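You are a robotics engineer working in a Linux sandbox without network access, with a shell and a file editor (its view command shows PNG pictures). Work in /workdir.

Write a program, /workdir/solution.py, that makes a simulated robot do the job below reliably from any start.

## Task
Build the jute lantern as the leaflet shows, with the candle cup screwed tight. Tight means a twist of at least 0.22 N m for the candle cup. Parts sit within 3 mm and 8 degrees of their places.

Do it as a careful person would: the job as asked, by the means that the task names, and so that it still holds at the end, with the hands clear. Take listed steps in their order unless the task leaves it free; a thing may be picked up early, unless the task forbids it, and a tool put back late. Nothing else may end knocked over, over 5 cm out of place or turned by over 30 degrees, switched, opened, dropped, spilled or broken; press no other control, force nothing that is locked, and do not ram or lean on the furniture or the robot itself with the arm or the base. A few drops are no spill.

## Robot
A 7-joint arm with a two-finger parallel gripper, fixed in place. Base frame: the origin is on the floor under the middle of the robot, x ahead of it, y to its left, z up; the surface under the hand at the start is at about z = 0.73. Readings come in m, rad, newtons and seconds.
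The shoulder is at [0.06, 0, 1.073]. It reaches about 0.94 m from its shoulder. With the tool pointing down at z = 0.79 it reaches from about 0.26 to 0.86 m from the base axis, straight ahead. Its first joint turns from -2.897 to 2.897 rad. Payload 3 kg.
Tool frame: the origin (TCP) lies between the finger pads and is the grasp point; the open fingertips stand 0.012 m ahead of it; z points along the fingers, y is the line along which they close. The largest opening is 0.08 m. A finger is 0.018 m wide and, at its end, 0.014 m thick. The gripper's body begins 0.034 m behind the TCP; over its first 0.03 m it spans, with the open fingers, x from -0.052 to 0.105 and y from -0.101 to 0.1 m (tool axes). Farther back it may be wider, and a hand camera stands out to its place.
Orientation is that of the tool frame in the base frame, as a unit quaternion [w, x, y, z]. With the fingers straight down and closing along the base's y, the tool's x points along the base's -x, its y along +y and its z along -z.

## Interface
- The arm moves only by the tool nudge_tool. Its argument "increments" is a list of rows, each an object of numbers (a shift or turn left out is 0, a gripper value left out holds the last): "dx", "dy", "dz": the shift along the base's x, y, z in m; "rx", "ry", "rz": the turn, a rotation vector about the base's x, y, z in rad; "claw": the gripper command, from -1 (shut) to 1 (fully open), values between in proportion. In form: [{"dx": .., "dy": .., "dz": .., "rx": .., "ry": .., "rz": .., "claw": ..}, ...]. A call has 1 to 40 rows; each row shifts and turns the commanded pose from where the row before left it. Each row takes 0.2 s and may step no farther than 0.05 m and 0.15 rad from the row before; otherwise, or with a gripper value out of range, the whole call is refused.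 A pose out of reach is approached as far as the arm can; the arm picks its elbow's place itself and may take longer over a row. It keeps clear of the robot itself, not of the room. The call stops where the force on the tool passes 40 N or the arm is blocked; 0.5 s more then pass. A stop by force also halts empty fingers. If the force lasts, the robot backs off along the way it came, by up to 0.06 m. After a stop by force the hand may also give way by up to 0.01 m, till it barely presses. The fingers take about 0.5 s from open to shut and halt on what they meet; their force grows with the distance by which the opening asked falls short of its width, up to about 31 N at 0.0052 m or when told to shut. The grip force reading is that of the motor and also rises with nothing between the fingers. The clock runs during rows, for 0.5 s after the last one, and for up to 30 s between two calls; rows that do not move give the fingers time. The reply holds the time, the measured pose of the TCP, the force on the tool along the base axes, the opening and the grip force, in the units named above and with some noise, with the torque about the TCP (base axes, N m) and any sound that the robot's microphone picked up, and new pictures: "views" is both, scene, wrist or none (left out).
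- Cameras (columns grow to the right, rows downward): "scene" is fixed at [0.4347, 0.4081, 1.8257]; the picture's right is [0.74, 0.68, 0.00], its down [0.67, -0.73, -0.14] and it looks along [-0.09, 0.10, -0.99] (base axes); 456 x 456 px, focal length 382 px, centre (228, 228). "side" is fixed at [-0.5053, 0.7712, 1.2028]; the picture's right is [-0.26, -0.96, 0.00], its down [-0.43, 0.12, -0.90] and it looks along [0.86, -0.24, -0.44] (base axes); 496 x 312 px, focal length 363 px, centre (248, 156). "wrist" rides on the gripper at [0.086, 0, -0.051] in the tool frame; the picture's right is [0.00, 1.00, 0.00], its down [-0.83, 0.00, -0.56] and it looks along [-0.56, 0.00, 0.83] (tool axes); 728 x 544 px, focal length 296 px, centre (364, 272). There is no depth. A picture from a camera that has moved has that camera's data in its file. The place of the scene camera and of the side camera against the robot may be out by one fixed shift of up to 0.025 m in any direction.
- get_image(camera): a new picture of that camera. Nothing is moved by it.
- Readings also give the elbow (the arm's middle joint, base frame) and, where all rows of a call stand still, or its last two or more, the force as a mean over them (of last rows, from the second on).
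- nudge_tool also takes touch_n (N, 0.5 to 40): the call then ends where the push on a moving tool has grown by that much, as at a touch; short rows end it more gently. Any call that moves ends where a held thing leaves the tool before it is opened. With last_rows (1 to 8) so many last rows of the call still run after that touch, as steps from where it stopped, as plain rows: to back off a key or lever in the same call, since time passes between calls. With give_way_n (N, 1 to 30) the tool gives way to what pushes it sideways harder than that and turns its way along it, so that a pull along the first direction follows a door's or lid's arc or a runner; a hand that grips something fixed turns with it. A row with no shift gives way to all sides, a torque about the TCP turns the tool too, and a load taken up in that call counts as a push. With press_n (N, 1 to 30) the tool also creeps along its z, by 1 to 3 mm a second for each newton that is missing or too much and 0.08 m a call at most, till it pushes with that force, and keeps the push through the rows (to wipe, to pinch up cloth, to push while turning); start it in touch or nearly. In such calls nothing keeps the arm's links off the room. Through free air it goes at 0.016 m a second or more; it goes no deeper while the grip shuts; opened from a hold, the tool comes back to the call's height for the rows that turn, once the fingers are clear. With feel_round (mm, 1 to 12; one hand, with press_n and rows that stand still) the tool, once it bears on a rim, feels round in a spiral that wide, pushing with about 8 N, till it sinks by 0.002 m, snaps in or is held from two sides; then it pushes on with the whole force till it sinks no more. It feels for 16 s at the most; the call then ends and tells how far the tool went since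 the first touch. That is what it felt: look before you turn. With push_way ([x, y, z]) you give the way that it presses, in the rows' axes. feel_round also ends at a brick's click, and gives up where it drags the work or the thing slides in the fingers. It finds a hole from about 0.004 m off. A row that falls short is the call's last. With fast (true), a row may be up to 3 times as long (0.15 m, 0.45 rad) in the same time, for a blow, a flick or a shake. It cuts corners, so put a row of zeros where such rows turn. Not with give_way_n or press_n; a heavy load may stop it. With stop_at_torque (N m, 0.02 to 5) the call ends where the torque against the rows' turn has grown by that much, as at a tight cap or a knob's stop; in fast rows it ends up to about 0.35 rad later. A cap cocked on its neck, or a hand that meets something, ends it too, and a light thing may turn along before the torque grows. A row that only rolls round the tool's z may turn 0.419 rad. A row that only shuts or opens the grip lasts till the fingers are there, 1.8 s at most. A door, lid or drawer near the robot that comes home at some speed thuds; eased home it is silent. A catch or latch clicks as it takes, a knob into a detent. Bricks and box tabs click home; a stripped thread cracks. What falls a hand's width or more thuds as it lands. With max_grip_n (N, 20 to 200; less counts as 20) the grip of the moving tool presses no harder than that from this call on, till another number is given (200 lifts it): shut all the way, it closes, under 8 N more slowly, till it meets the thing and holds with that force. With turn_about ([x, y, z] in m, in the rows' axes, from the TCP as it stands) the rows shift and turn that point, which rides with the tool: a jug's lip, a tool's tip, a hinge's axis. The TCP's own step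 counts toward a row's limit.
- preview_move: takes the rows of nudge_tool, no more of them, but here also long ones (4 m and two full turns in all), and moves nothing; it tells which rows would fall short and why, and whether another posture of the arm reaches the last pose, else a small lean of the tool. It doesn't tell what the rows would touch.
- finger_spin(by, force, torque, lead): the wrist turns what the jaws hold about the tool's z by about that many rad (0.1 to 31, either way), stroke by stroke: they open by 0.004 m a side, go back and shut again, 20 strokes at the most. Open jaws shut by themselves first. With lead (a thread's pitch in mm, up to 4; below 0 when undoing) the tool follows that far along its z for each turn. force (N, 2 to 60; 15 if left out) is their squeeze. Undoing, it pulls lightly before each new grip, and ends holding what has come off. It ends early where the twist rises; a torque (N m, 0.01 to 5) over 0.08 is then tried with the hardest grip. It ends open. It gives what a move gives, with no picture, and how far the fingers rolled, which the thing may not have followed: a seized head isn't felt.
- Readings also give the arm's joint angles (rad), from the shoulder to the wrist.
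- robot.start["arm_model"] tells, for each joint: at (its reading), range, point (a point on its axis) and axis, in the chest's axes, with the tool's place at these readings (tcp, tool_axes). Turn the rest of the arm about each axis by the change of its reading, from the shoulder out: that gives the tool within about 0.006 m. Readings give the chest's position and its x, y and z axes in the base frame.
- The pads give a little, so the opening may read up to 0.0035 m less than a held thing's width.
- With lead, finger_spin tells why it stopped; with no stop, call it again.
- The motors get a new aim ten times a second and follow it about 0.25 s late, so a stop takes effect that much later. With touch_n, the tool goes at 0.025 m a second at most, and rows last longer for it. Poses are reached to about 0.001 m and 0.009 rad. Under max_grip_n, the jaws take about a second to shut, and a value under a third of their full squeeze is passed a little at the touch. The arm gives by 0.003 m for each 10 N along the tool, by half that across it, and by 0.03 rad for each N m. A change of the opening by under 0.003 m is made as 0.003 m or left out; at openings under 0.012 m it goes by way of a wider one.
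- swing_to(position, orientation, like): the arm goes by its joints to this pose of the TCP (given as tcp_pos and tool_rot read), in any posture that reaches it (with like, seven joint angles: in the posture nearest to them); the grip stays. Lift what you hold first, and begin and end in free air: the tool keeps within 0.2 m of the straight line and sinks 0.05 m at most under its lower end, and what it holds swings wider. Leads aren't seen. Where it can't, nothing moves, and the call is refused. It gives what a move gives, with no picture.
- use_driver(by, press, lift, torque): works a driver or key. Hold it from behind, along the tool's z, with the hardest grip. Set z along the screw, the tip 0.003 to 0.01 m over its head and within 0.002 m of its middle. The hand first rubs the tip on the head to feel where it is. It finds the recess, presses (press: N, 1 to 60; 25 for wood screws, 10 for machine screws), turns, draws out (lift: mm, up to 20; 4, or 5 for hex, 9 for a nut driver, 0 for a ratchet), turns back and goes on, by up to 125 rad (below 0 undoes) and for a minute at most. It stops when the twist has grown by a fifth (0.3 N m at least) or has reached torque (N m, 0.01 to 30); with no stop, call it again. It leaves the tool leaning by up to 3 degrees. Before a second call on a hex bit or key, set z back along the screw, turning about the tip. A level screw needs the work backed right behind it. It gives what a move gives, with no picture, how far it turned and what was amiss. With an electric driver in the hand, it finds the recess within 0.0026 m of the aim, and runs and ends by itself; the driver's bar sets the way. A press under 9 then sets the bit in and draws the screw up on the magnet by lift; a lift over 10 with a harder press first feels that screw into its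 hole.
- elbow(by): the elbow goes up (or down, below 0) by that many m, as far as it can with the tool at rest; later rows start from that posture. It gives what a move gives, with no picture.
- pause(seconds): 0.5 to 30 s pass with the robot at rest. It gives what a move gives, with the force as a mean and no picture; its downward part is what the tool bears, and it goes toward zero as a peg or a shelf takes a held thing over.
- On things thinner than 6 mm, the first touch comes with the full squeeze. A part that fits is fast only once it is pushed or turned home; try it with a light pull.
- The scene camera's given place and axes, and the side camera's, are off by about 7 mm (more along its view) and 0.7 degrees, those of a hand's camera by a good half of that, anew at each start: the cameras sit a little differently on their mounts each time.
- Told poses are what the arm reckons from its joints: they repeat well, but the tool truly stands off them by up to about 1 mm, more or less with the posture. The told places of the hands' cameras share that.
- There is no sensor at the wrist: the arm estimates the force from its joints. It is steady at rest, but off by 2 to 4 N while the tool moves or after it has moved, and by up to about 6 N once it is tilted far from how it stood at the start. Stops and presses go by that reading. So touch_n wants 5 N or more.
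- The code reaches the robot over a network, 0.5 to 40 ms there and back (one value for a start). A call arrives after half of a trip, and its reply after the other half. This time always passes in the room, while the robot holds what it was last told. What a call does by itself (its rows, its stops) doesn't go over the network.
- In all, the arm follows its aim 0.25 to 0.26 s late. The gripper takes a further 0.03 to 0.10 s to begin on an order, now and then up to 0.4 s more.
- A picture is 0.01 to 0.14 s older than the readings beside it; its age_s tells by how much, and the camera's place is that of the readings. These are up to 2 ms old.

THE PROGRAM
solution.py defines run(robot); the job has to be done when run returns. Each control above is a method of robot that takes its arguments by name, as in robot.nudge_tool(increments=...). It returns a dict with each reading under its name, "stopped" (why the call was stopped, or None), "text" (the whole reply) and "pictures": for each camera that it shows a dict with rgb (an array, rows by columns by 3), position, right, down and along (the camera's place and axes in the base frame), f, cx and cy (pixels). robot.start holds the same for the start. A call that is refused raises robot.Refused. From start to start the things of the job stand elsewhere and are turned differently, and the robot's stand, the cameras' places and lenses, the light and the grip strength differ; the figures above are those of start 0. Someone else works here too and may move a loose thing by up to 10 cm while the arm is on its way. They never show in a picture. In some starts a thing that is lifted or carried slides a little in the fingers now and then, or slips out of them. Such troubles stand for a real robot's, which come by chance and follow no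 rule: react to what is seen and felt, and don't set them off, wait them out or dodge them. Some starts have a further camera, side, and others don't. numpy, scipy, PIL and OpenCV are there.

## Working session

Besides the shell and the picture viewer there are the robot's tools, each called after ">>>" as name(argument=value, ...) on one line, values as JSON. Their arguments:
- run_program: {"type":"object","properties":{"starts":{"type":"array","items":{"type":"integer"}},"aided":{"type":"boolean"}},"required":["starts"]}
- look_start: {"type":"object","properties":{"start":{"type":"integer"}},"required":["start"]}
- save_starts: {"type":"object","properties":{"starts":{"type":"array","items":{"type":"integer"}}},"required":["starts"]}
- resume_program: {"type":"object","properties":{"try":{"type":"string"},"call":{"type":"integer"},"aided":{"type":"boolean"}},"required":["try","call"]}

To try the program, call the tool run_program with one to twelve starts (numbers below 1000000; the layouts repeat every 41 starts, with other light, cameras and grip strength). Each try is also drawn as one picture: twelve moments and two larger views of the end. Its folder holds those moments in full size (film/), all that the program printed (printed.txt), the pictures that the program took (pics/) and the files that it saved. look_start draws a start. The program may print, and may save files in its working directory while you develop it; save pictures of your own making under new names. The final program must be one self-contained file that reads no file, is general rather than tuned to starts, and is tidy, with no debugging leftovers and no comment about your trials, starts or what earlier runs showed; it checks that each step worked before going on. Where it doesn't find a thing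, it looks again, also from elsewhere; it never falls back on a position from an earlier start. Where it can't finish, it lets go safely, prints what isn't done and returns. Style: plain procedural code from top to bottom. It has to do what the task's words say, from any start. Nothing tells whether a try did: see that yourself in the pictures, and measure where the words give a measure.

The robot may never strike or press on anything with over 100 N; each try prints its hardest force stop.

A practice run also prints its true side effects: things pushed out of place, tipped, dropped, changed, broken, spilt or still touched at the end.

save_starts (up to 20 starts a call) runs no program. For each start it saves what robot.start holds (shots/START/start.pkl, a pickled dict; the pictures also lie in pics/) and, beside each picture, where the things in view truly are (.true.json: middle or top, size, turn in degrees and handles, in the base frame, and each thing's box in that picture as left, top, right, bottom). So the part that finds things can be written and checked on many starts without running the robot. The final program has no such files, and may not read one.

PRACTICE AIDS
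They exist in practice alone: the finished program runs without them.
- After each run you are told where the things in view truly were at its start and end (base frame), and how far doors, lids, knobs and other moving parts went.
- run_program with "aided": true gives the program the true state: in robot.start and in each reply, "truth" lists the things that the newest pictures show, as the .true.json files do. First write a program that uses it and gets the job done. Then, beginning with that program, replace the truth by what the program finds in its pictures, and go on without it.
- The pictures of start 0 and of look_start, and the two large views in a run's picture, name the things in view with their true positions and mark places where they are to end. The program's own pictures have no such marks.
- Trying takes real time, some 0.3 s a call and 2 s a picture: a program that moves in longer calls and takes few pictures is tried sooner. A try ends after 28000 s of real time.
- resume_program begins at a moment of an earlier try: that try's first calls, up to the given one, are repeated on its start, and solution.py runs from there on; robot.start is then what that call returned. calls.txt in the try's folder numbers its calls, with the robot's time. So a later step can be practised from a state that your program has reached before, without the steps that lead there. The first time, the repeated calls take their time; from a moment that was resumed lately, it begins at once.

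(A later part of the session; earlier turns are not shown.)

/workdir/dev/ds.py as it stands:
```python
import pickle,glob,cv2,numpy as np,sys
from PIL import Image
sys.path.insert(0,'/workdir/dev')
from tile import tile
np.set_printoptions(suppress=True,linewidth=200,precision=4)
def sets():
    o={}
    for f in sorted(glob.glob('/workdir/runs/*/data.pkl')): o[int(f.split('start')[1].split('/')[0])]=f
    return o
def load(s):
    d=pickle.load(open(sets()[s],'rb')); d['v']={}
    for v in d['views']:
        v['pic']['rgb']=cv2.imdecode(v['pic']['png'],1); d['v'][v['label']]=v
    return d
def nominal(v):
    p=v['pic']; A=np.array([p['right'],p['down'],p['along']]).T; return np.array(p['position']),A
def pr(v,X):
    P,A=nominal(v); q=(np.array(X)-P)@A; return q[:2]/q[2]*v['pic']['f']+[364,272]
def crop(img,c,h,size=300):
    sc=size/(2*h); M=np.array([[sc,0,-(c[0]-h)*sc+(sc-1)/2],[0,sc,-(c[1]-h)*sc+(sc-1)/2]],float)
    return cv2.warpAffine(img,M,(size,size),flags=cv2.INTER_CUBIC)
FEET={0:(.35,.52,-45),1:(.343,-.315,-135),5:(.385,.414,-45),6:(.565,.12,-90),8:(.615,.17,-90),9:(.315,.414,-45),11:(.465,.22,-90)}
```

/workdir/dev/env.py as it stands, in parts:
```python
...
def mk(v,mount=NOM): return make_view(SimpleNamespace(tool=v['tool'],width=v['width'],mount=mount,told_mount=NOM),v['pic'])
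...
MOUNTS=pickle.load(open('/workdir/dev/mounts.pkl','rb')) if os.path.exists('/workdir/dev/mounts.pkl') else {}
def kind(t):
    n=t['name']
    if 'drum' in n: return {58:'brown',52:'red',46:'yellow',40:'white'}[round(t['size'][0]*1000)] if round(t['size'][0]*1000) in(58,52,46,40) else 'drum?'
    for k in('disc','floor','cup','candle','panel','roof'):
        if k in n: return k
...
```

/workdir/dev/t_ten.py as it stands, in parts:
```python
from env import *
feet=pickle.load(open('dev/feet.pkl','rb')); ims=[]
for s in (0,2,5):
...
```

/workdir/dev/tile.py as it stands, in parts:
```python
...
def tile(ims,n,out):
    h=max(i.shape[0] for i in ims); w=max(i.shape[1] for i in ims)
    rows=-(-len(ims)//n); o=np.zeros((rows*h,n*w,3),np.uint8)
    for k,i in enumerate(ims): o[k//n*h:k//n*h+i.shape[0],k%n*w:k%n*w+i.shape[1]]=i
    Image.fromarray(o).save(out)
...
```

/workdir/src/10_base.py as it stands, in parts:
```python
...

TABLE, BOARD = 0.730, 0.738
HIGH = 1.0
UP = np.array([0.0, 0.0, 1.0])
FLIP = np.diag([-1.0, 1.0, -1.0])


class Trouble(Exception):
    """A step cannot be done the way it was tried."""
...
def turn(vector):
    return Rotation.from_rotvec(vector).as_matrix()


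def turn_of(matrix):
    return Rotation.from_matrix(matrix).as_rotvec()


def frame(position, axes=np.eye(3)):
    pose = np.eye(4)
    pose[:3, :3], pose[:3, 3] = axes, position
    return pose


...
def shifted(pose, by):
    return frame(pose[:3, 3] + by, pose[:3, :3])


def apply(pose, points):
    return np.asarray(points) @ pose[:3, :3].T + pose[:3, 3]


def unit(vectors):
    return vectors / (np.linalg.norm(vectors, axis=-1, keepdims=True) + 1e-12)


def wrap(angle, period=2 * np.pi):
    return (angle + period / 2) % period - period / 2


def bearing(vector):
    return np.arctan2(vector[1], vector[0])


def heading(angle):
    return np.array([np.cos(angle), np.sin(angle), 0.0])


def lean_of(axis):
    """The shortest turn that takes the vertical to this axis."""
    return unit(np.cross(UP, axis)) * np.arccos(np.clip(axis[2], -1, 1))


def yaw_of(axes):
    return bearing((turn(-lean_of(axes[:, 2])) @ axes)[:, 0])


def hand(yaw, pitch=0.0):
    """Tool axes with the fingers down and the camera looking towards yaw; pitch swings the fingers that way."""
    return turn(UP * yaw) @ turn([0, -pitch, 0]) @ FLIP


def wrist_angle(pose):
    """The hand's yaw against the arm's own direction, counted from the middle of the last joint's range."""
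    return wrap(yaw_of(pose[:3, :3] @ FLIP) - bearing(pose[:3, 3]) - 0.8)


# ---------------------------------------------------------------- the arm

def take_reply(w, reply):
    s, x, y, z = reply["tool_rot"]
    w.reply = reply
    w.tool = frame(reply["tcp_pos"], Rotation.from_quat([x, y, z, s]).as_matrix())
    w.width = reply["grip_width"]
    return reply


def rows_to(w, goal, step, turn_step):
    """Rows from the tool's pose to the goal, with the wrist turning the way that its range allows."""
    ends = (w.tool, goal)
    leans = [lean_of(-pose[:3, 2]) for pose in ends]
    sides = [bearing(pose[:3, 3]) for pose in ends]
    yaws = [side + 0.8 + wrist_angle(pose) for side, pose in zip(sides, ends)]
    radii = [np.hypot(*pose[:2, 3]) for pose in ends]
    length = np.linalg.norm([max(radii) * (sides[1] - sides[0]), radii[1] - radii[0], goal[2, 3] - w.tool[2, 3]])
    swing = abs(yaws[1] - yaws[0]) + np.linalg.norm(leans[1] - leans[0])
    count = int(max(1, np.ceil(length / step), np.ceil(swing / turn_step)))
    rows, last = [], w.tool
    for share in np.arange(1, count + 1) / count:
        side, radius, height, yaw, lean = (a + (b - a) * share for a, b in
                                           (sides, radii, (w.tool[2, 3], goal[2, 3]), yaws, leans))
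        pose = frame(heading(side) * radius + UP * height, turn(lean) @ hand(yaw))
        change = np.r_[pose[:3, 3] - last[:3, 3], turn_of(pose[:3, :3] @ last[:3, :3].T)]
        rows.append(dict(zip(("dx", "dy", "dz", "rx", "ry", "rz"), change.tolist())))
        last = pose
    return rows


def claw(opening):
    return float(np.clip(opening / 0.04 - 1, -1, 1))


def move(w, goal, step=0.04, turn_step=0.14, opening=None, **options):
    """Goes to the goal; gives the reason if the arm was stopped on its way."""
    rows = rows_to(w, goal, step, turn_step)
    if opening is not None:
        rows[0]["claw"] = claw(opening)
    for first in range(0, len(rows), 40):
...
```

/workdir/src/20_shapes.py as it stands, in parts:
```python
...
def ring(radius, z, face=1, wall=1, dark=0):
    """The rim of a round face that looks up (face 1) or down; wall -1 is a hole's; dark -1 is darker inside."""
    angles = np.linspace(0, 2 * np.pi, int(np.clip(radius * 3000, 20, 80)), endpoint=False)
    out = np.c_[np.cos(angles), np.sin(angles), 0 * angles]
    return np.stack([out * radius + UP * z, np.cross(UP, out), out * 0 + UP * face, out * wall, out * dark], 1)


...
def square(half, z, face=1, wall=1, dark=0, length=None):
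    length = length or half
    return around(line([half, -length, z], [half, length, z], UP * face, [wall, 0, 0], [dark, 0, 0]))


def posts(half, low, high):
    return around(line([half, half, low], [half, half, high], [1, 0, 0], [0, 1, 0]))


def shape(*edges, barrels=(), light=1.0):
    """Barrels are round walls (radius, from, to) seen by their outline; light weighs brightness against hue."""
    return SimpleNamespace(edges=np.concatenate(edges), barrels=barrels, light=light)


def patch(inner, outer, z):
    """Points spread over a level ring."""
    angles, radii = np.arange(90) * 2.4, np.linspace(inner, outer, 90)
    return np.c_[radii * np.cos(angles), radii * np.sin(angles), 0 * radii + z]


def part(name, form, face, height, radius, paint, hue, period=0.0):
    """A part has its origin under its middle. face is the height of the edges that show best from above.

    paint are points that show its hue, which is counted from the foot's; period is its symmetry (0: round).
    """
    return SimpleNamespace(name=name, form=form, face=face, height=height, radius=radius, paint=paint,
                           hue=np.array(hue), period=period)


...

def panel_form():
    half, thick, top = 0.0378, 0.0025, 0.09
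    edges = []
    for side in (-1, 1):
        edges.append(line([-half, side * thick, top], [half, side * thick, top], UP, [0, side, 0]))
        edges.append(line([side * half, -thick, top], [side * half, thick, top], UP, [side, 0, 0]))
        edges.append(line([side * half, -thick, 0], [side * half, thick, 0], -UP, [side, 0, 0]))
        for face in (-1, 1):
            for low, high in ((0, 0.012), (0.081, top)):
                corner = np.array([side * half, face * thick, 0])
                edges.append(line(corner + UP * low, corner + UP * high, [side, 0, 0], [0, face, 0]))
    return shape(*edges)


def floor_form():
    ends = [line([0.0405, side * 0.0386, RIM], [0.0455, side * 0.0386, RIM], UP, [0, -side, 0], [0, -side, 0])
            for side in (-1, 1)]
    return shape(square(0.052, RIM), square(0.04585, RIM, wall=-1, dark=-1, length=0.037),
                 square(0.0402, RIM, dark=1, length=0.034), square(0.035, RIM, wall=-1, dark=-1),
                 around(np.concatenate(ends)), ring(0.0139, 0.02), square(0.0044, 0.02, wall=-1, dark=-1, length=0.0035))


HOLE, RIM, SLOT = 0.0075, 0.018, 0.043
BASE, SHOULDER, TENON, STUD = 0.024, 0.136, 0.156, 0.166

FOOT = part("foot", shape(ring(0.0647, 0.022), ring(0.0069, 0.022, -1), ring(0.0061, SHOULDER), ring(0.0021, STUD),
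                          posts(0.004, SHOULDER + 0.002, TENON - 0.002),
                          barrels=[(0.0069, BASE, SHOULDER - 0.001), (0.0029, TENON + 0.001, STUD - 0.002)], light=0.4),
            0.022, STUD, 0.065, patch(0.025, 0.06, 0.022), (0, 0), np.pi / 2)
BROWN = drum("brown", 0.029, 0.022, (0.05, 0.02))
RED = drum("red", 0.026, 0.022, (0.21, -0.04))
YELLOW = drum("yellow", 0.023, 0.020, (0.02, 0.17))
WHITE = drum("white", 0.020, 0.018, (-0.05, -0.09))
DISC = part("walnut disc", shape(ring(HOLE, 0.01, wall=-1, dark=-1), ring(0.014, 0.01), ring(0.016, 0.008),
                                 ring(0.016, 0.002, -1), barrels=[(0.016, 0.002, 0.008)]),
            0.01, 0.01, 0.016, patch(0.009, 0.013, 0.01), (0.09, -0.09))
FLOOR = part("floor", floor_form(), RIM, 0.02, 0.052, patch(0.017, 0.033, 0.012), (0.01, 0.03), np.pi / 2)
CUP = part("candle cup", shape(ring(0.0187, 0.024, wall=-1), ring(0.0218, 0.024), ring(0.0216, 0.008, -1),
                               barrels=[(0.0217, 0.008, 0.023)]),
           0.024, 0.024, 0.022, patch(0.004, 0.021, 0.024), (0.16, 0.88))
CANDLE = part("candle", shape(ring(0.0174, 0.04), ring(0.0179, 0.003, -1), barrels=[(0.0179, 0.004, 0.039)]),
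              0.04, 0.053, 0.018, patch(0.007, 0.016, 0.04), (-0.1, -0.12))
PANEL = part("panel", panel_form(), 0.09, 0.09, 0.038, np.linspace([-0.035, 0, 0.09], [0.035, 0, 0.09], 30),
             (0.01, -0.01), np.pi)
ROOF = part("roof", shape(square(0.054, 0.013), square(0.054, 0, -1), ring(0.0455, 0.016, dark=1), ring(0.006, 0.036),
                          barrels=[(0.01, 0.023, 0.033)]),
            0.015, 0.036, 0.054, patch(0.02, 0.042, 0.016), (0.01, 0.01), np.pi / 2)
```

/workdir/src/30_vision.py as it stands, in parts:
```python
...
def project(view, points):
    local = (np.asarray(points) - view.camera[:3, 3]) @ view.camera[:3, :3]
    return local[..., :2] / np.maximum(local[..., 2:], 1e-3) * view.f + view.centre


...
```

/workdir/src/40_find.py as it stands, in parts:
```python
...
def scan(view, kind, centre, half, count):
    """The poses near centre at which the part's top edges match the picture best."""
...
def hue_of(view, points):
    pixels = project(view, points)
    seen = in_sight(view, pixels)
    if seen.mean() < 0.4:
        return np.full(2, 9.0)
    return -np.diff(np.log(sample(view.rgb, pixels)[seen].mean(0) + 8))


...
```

```bash
cd /workdir; cp -r src src_old1; python - <<'E'
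import re
s=open('src/10_base.py').read()
s=s.replace('''TABLE, BOARD = 0.730, 0.738
HIGH = 1.0
UP = np.array([0.0, 0.0, 1.0])
''','''TABLE, BOARD = 0.730, 0.738
ARM = np.array([0.06, 0.0, 1.073])
REACH = 0.703
UP = np.array([0.0, 0.0, 1.0])
''')
i=s.index('def wrist_angle')
s=s[:i].rstrip()+'''


# ---------------------------------------------------------------- the arm

def side_of(point):
    return bearing(point - ARM)


def wrist_angle(pose):
    """The hand's yaw against the arm's own direction, counted from the middle of the last joint's range."""
    return wrap(yaw_of(pose[:3, :3] @ FLIP) - side_of(pose[:3, 3]) - 0.8)


def stretch(pose):
    """How far the wrist is from the shoulder when the tool has this pose."""
    arm = pose[:3, 3] - 0.207 * pose[:3, 2] - ARM
    return np.hypot(arm @ pose[:3, 2], np.linalg.norm(np.cross(arm, pose[:3, 2])) - 0.088)


def strain(pose):
    """How awkward a pose is for the arm; above 1 it is out of the question."""
    far, twist = stretch(pose), abs(wrist_angle(pose))
    return 0.1 * max(0, far - 0.66) / 0.04 + 0.02 * twist ** 2 + (far > REACH) + (twist > 2.5)


def within_reach(pose):
    """The pose, drawn in towards the arm as far as that takes."""
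    while stretch(pose) > REACH:
        pose = shifted(pose, -0.003 * unit((pose[:3, 3] - ARM) * [1, 1, 0]))
    return pose


def take_reply(w, reply):
    s, x, y, z = reply["tool_rot"]
    w.reply = reply
    w.tool = frame(reply["tcp_pos"], Rotation.from_quat([x, y, z, s]).as_matrix())
    w.width = reply["grip_width"]
    return reply


def way_between(start, goal, step, turn_step):
    """Poses from start to goal that curve round the arm's base and turn the wrist the way its range allows."""
    ends = [np.r_[side_of(pose[:3, 3]), np.hypot(*(pose[:2, 3] - ARM[:2])), pose[2, 3], wrist_angle(pose),
                  lean_of(-pose[:3, 2])] for pose in (start, goal)]
    change = ends[1] - ends[0]
    length = np.linalg.norm(change[:3] * [max(ends[0][1], ends[1][1]), 1, 1])
    swing = abs(change[0] + change[3]) + np.linalg.norm(change[4:])
    count = int(max(1, np.ceil(length / step), np.ceil(swing / turn_step)))
    return [frame(ARM * [1, 1, 0] + heading(side) * radius + UP * height, turn(lean) @ hand(side + wrist + 0.8))
            for side, radius, height, wrist, *lean in np.linspace(*ends, count + 1)[1:]]


def claw(opening):
    return float(np.clip(opening / 0.04 - 1, -1, 1))


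def follow(w, poses, opening=None, **options):
    """Goes through the poses, one a row; gives the reason if the arm was stopped on its way."""
    rows = [dict(zip(("dx", "dy", "dz", "rx", "ry", "rz"),
                     np.r_[pose[:3, 3] - last[:3, 3], turn_of(pose[:3, :3] @ last[:3, :3].T)].tolist()))
            for last, pose in zip([w.tool] + poses, poses)]
    if opening is not None:
        rows[0]["claw"] = claw(opening)
    for first in range(0, len(rows), 40):
        if take_reply(w, w.robot.nudge_tool(increments=rows[first:first + 40], **options))["stopped"]:
            break
    if w.held and (w.width < w.held.width - 0.003 or "left the tool" in (w.reply["stopped"] or "")):
        name, w.held = w.held.kind.name, None
        raise Trouble(f"the {name} slipped out of the fingers")
    return w.reply["stopped"]


def move(w, goal, step=0.035, **options):
    return follow(w, way_between(w.tool, goal, step, min(0.14, 8 * step)), **options)


def feel(w, goal, step=0.002):
    """Goes slowly to the goal; tells whether it got there without a touch."""
    return not move(w, goal, step, touch_n=7)


def grip(w, opening):
    take_reply(w, w.robot.nudge_tool(increments=[{"claw": claw(opening)}, {}, {}]))
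    return w.width


def at_height(pose, z):
    return shifted(pose, UP * (z - pose[2, 3]))
'''
open('src/10_base.py','w').write(s)

s=open('src/20_shapes.py').read()
i=s.index('def part('); j=s.index('def panel_form')
s=s[:i]+'''def part(name, form, face, height, radius, paint, hue, grip=0.0, width=0.0, period=0.0, give=1.0):
    """A part has its origin under its middle. face is the height of the edges that show best from above.

    paint are points that show its hue, which is counted from the foot's. It is held at the height grip, where it
    is width wide, and squeezed by give at the most. period is its symmetry (0: round).
    """
    return SimpleNamespace(name=name, form=form, face=face, height=height, radius=radius, paint=paint,
                           hue=np.array(hue), grip=grip, width=width, period=period, give=give)


def drum(colour, radius, height, hue):
    form = shape(ring(HOLE, height, wall=-1, dark=-1), ring(radius - 0.002, height), ring(radius - 0.0002, 0.0024, -1),
                 barrels=[(radius - 0.0002, 0.0024, height - 0.0024)])
    return part(colour + " drum", form, height, height, radius, patch(0.01, radius - 0.0025, height), hue,
                height - 0.001, 2 * radius, give=0.006)


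'''+s[j:]
i=s.index('HOLE, RIM, SLOT')
s=s[:i]+'''HOLE, RIM, SLOT = 0.0075, 0.018, 0.043
BASE, SHOULDER, TENON, STUD = 0.024, 0.136, 0.156, 0.166

FOOT = part("foot", shape(ring(0.0647, 0.022), ring(0.0069, 0.022, -1), ring(0.0061, SHOULDER), ring(0.0021, STUD),
                          barrels=[(0.0069, BASE, SHOULDER - 0.001), (0.0029, TENON + 0.001, STUD - 0.002)], light=0.4),
            0.022, STUD, 0.065, patch(0.035, 0.06, 0.022), (0, 0))
SQUARE = shape(posts(0.004, SHOULDER + 0.002, TENON - 0.001), square(0.004, TENON, length=0.0035))
BROWN = drum("brown", 0.029, 0.022, (0.05, 0.02))
RED = drum("red", 0.026, 0.022, (0.21, -0.04))
YELLOW = drum("yellow", 0.023, 0.020, (0.02, 0.17))
WHITE = drum("white", 0.020, 0.018, (-0.05, -0.09))
DISC = part("walnut disc", shape(ring(HOLE, 0.01, wall=-1, dark=-1), ring(0.014, 0.01), ring(0.016, 0.008),
                                 ring(0.016, 0.002, -1), barrels=[(0.016, 0.002, 0.008)]),
            0.01, 0.01, 0.016, patch(0.009, 0.013, 0.01), (0.05, -0.12), 0.0135, 0.032)
FLOOR = part("floor", floor_form(), RIM, 0.02, 0.052, patch(0.017, 0.033, 0.008), (0.01, 0.03), 0.0215, 0.028, np.pi / 2)
CUP = part("candle cup", shape(ring(0.0187, 0.024, wall=-1), ring(0.0218, 0.024), ring(0.0216, 0.008, -1),
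                               barrels=[(0.0217, 0.008, 0.023)]),
           0.024, 0.024, 0.022, patch(0.004, 0.021, 0.024), (0.16, 0.88), 0.02, 0.044)
CANDLE = part("candle", shape(ring(0.0174, 0.04), ring(0.0179, 0.003, -1), barrels=[(0.0179, 0.004, 0.039)]),
              0.04, 0.053, 0.018, patch(0.007, 0.016, 0.04), (-0.1, -0.12), 0.034, 0.036)
PANEL = part("panel", panel_form(), 0.09, 0.09, 0.038, np.linspace([-0.035, 0, 0.09], [0.035, 0, 0.09], 30),
             (0.01, -0.01), 0.075, 0.007, np.pi)
ROOF = part("roof", shape(square(0.054, 0.013), square(0.054, 0, -1), ring(0.0455, 0.016, dark=1), ring(0.006, 0.036),
                          barrels=[(0.01, 0.023, 0.033)]),
            0.015, 0.036, 0.054, patch(0.02, 0.042, 0.016), (0.01, 0.01), 0.032, 0.02, np.pi / 2)
PEG = part("peg", shape(ring(0.0055, 0.011, dark=1), barrels=[(0.006, 0, 0.01)]), 0.011, 0.011, 0.006,
           patch(0, 0.004, 0.011), (0.12, 0.15))
RINGS = [BROWN, DISC, RED, DISC, YELLOW, DISC, WHITE]
'''
open('src/20_shapes.py','w').write(s)
E
cat > dev/t_peg.py <<'E'
from env import *
feet=pickle.load(open('dev/feet.pkl','rb')); ims=[]
for s in (0,2,5,10):
    d=load(s); n=0
    w=SimpleNamespace(hue=hue_of(mk(d['v']['survey'],MOUNTS[s]),apply(feet[s],FOOT.paint)))
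    for k,t in enumerate(d['parts']):
        if kind(t) in('disc','white') and n<2:
            v=mk(d['v']['partA%d'%k],MOUNTS[s]); c=np.array(t['centre']); c[2]=BOARD; n+=1
            im=v.rgb.clip(0,255).astype(np.uint8).copy()
            for p in scan(v,PEG,c,.08,8):
                p,q=fit([v],PEG.form,p,[.002,.002,.001,0,0,0],(2,1.5,1))
                h=hue_of(v,apply(p,PEG.paint))-w.hue
                px=project(v,apply(p,[0,0,.011])).astype(int)
                cv2.circle(im,tuple(px.tolist()),2,(0,255,0),-1); cv2.putText(im,'%.2f %.2f %.2f'%(q,*h),tuple((px+[8,0]).tolist()),0,.4,(0,255,255),1)
            ims.append(im[:420,110:620])
tile(ims[:6],3,'v/a.png')
E
python dev/t_peg.py
```

```text
(no output)
```

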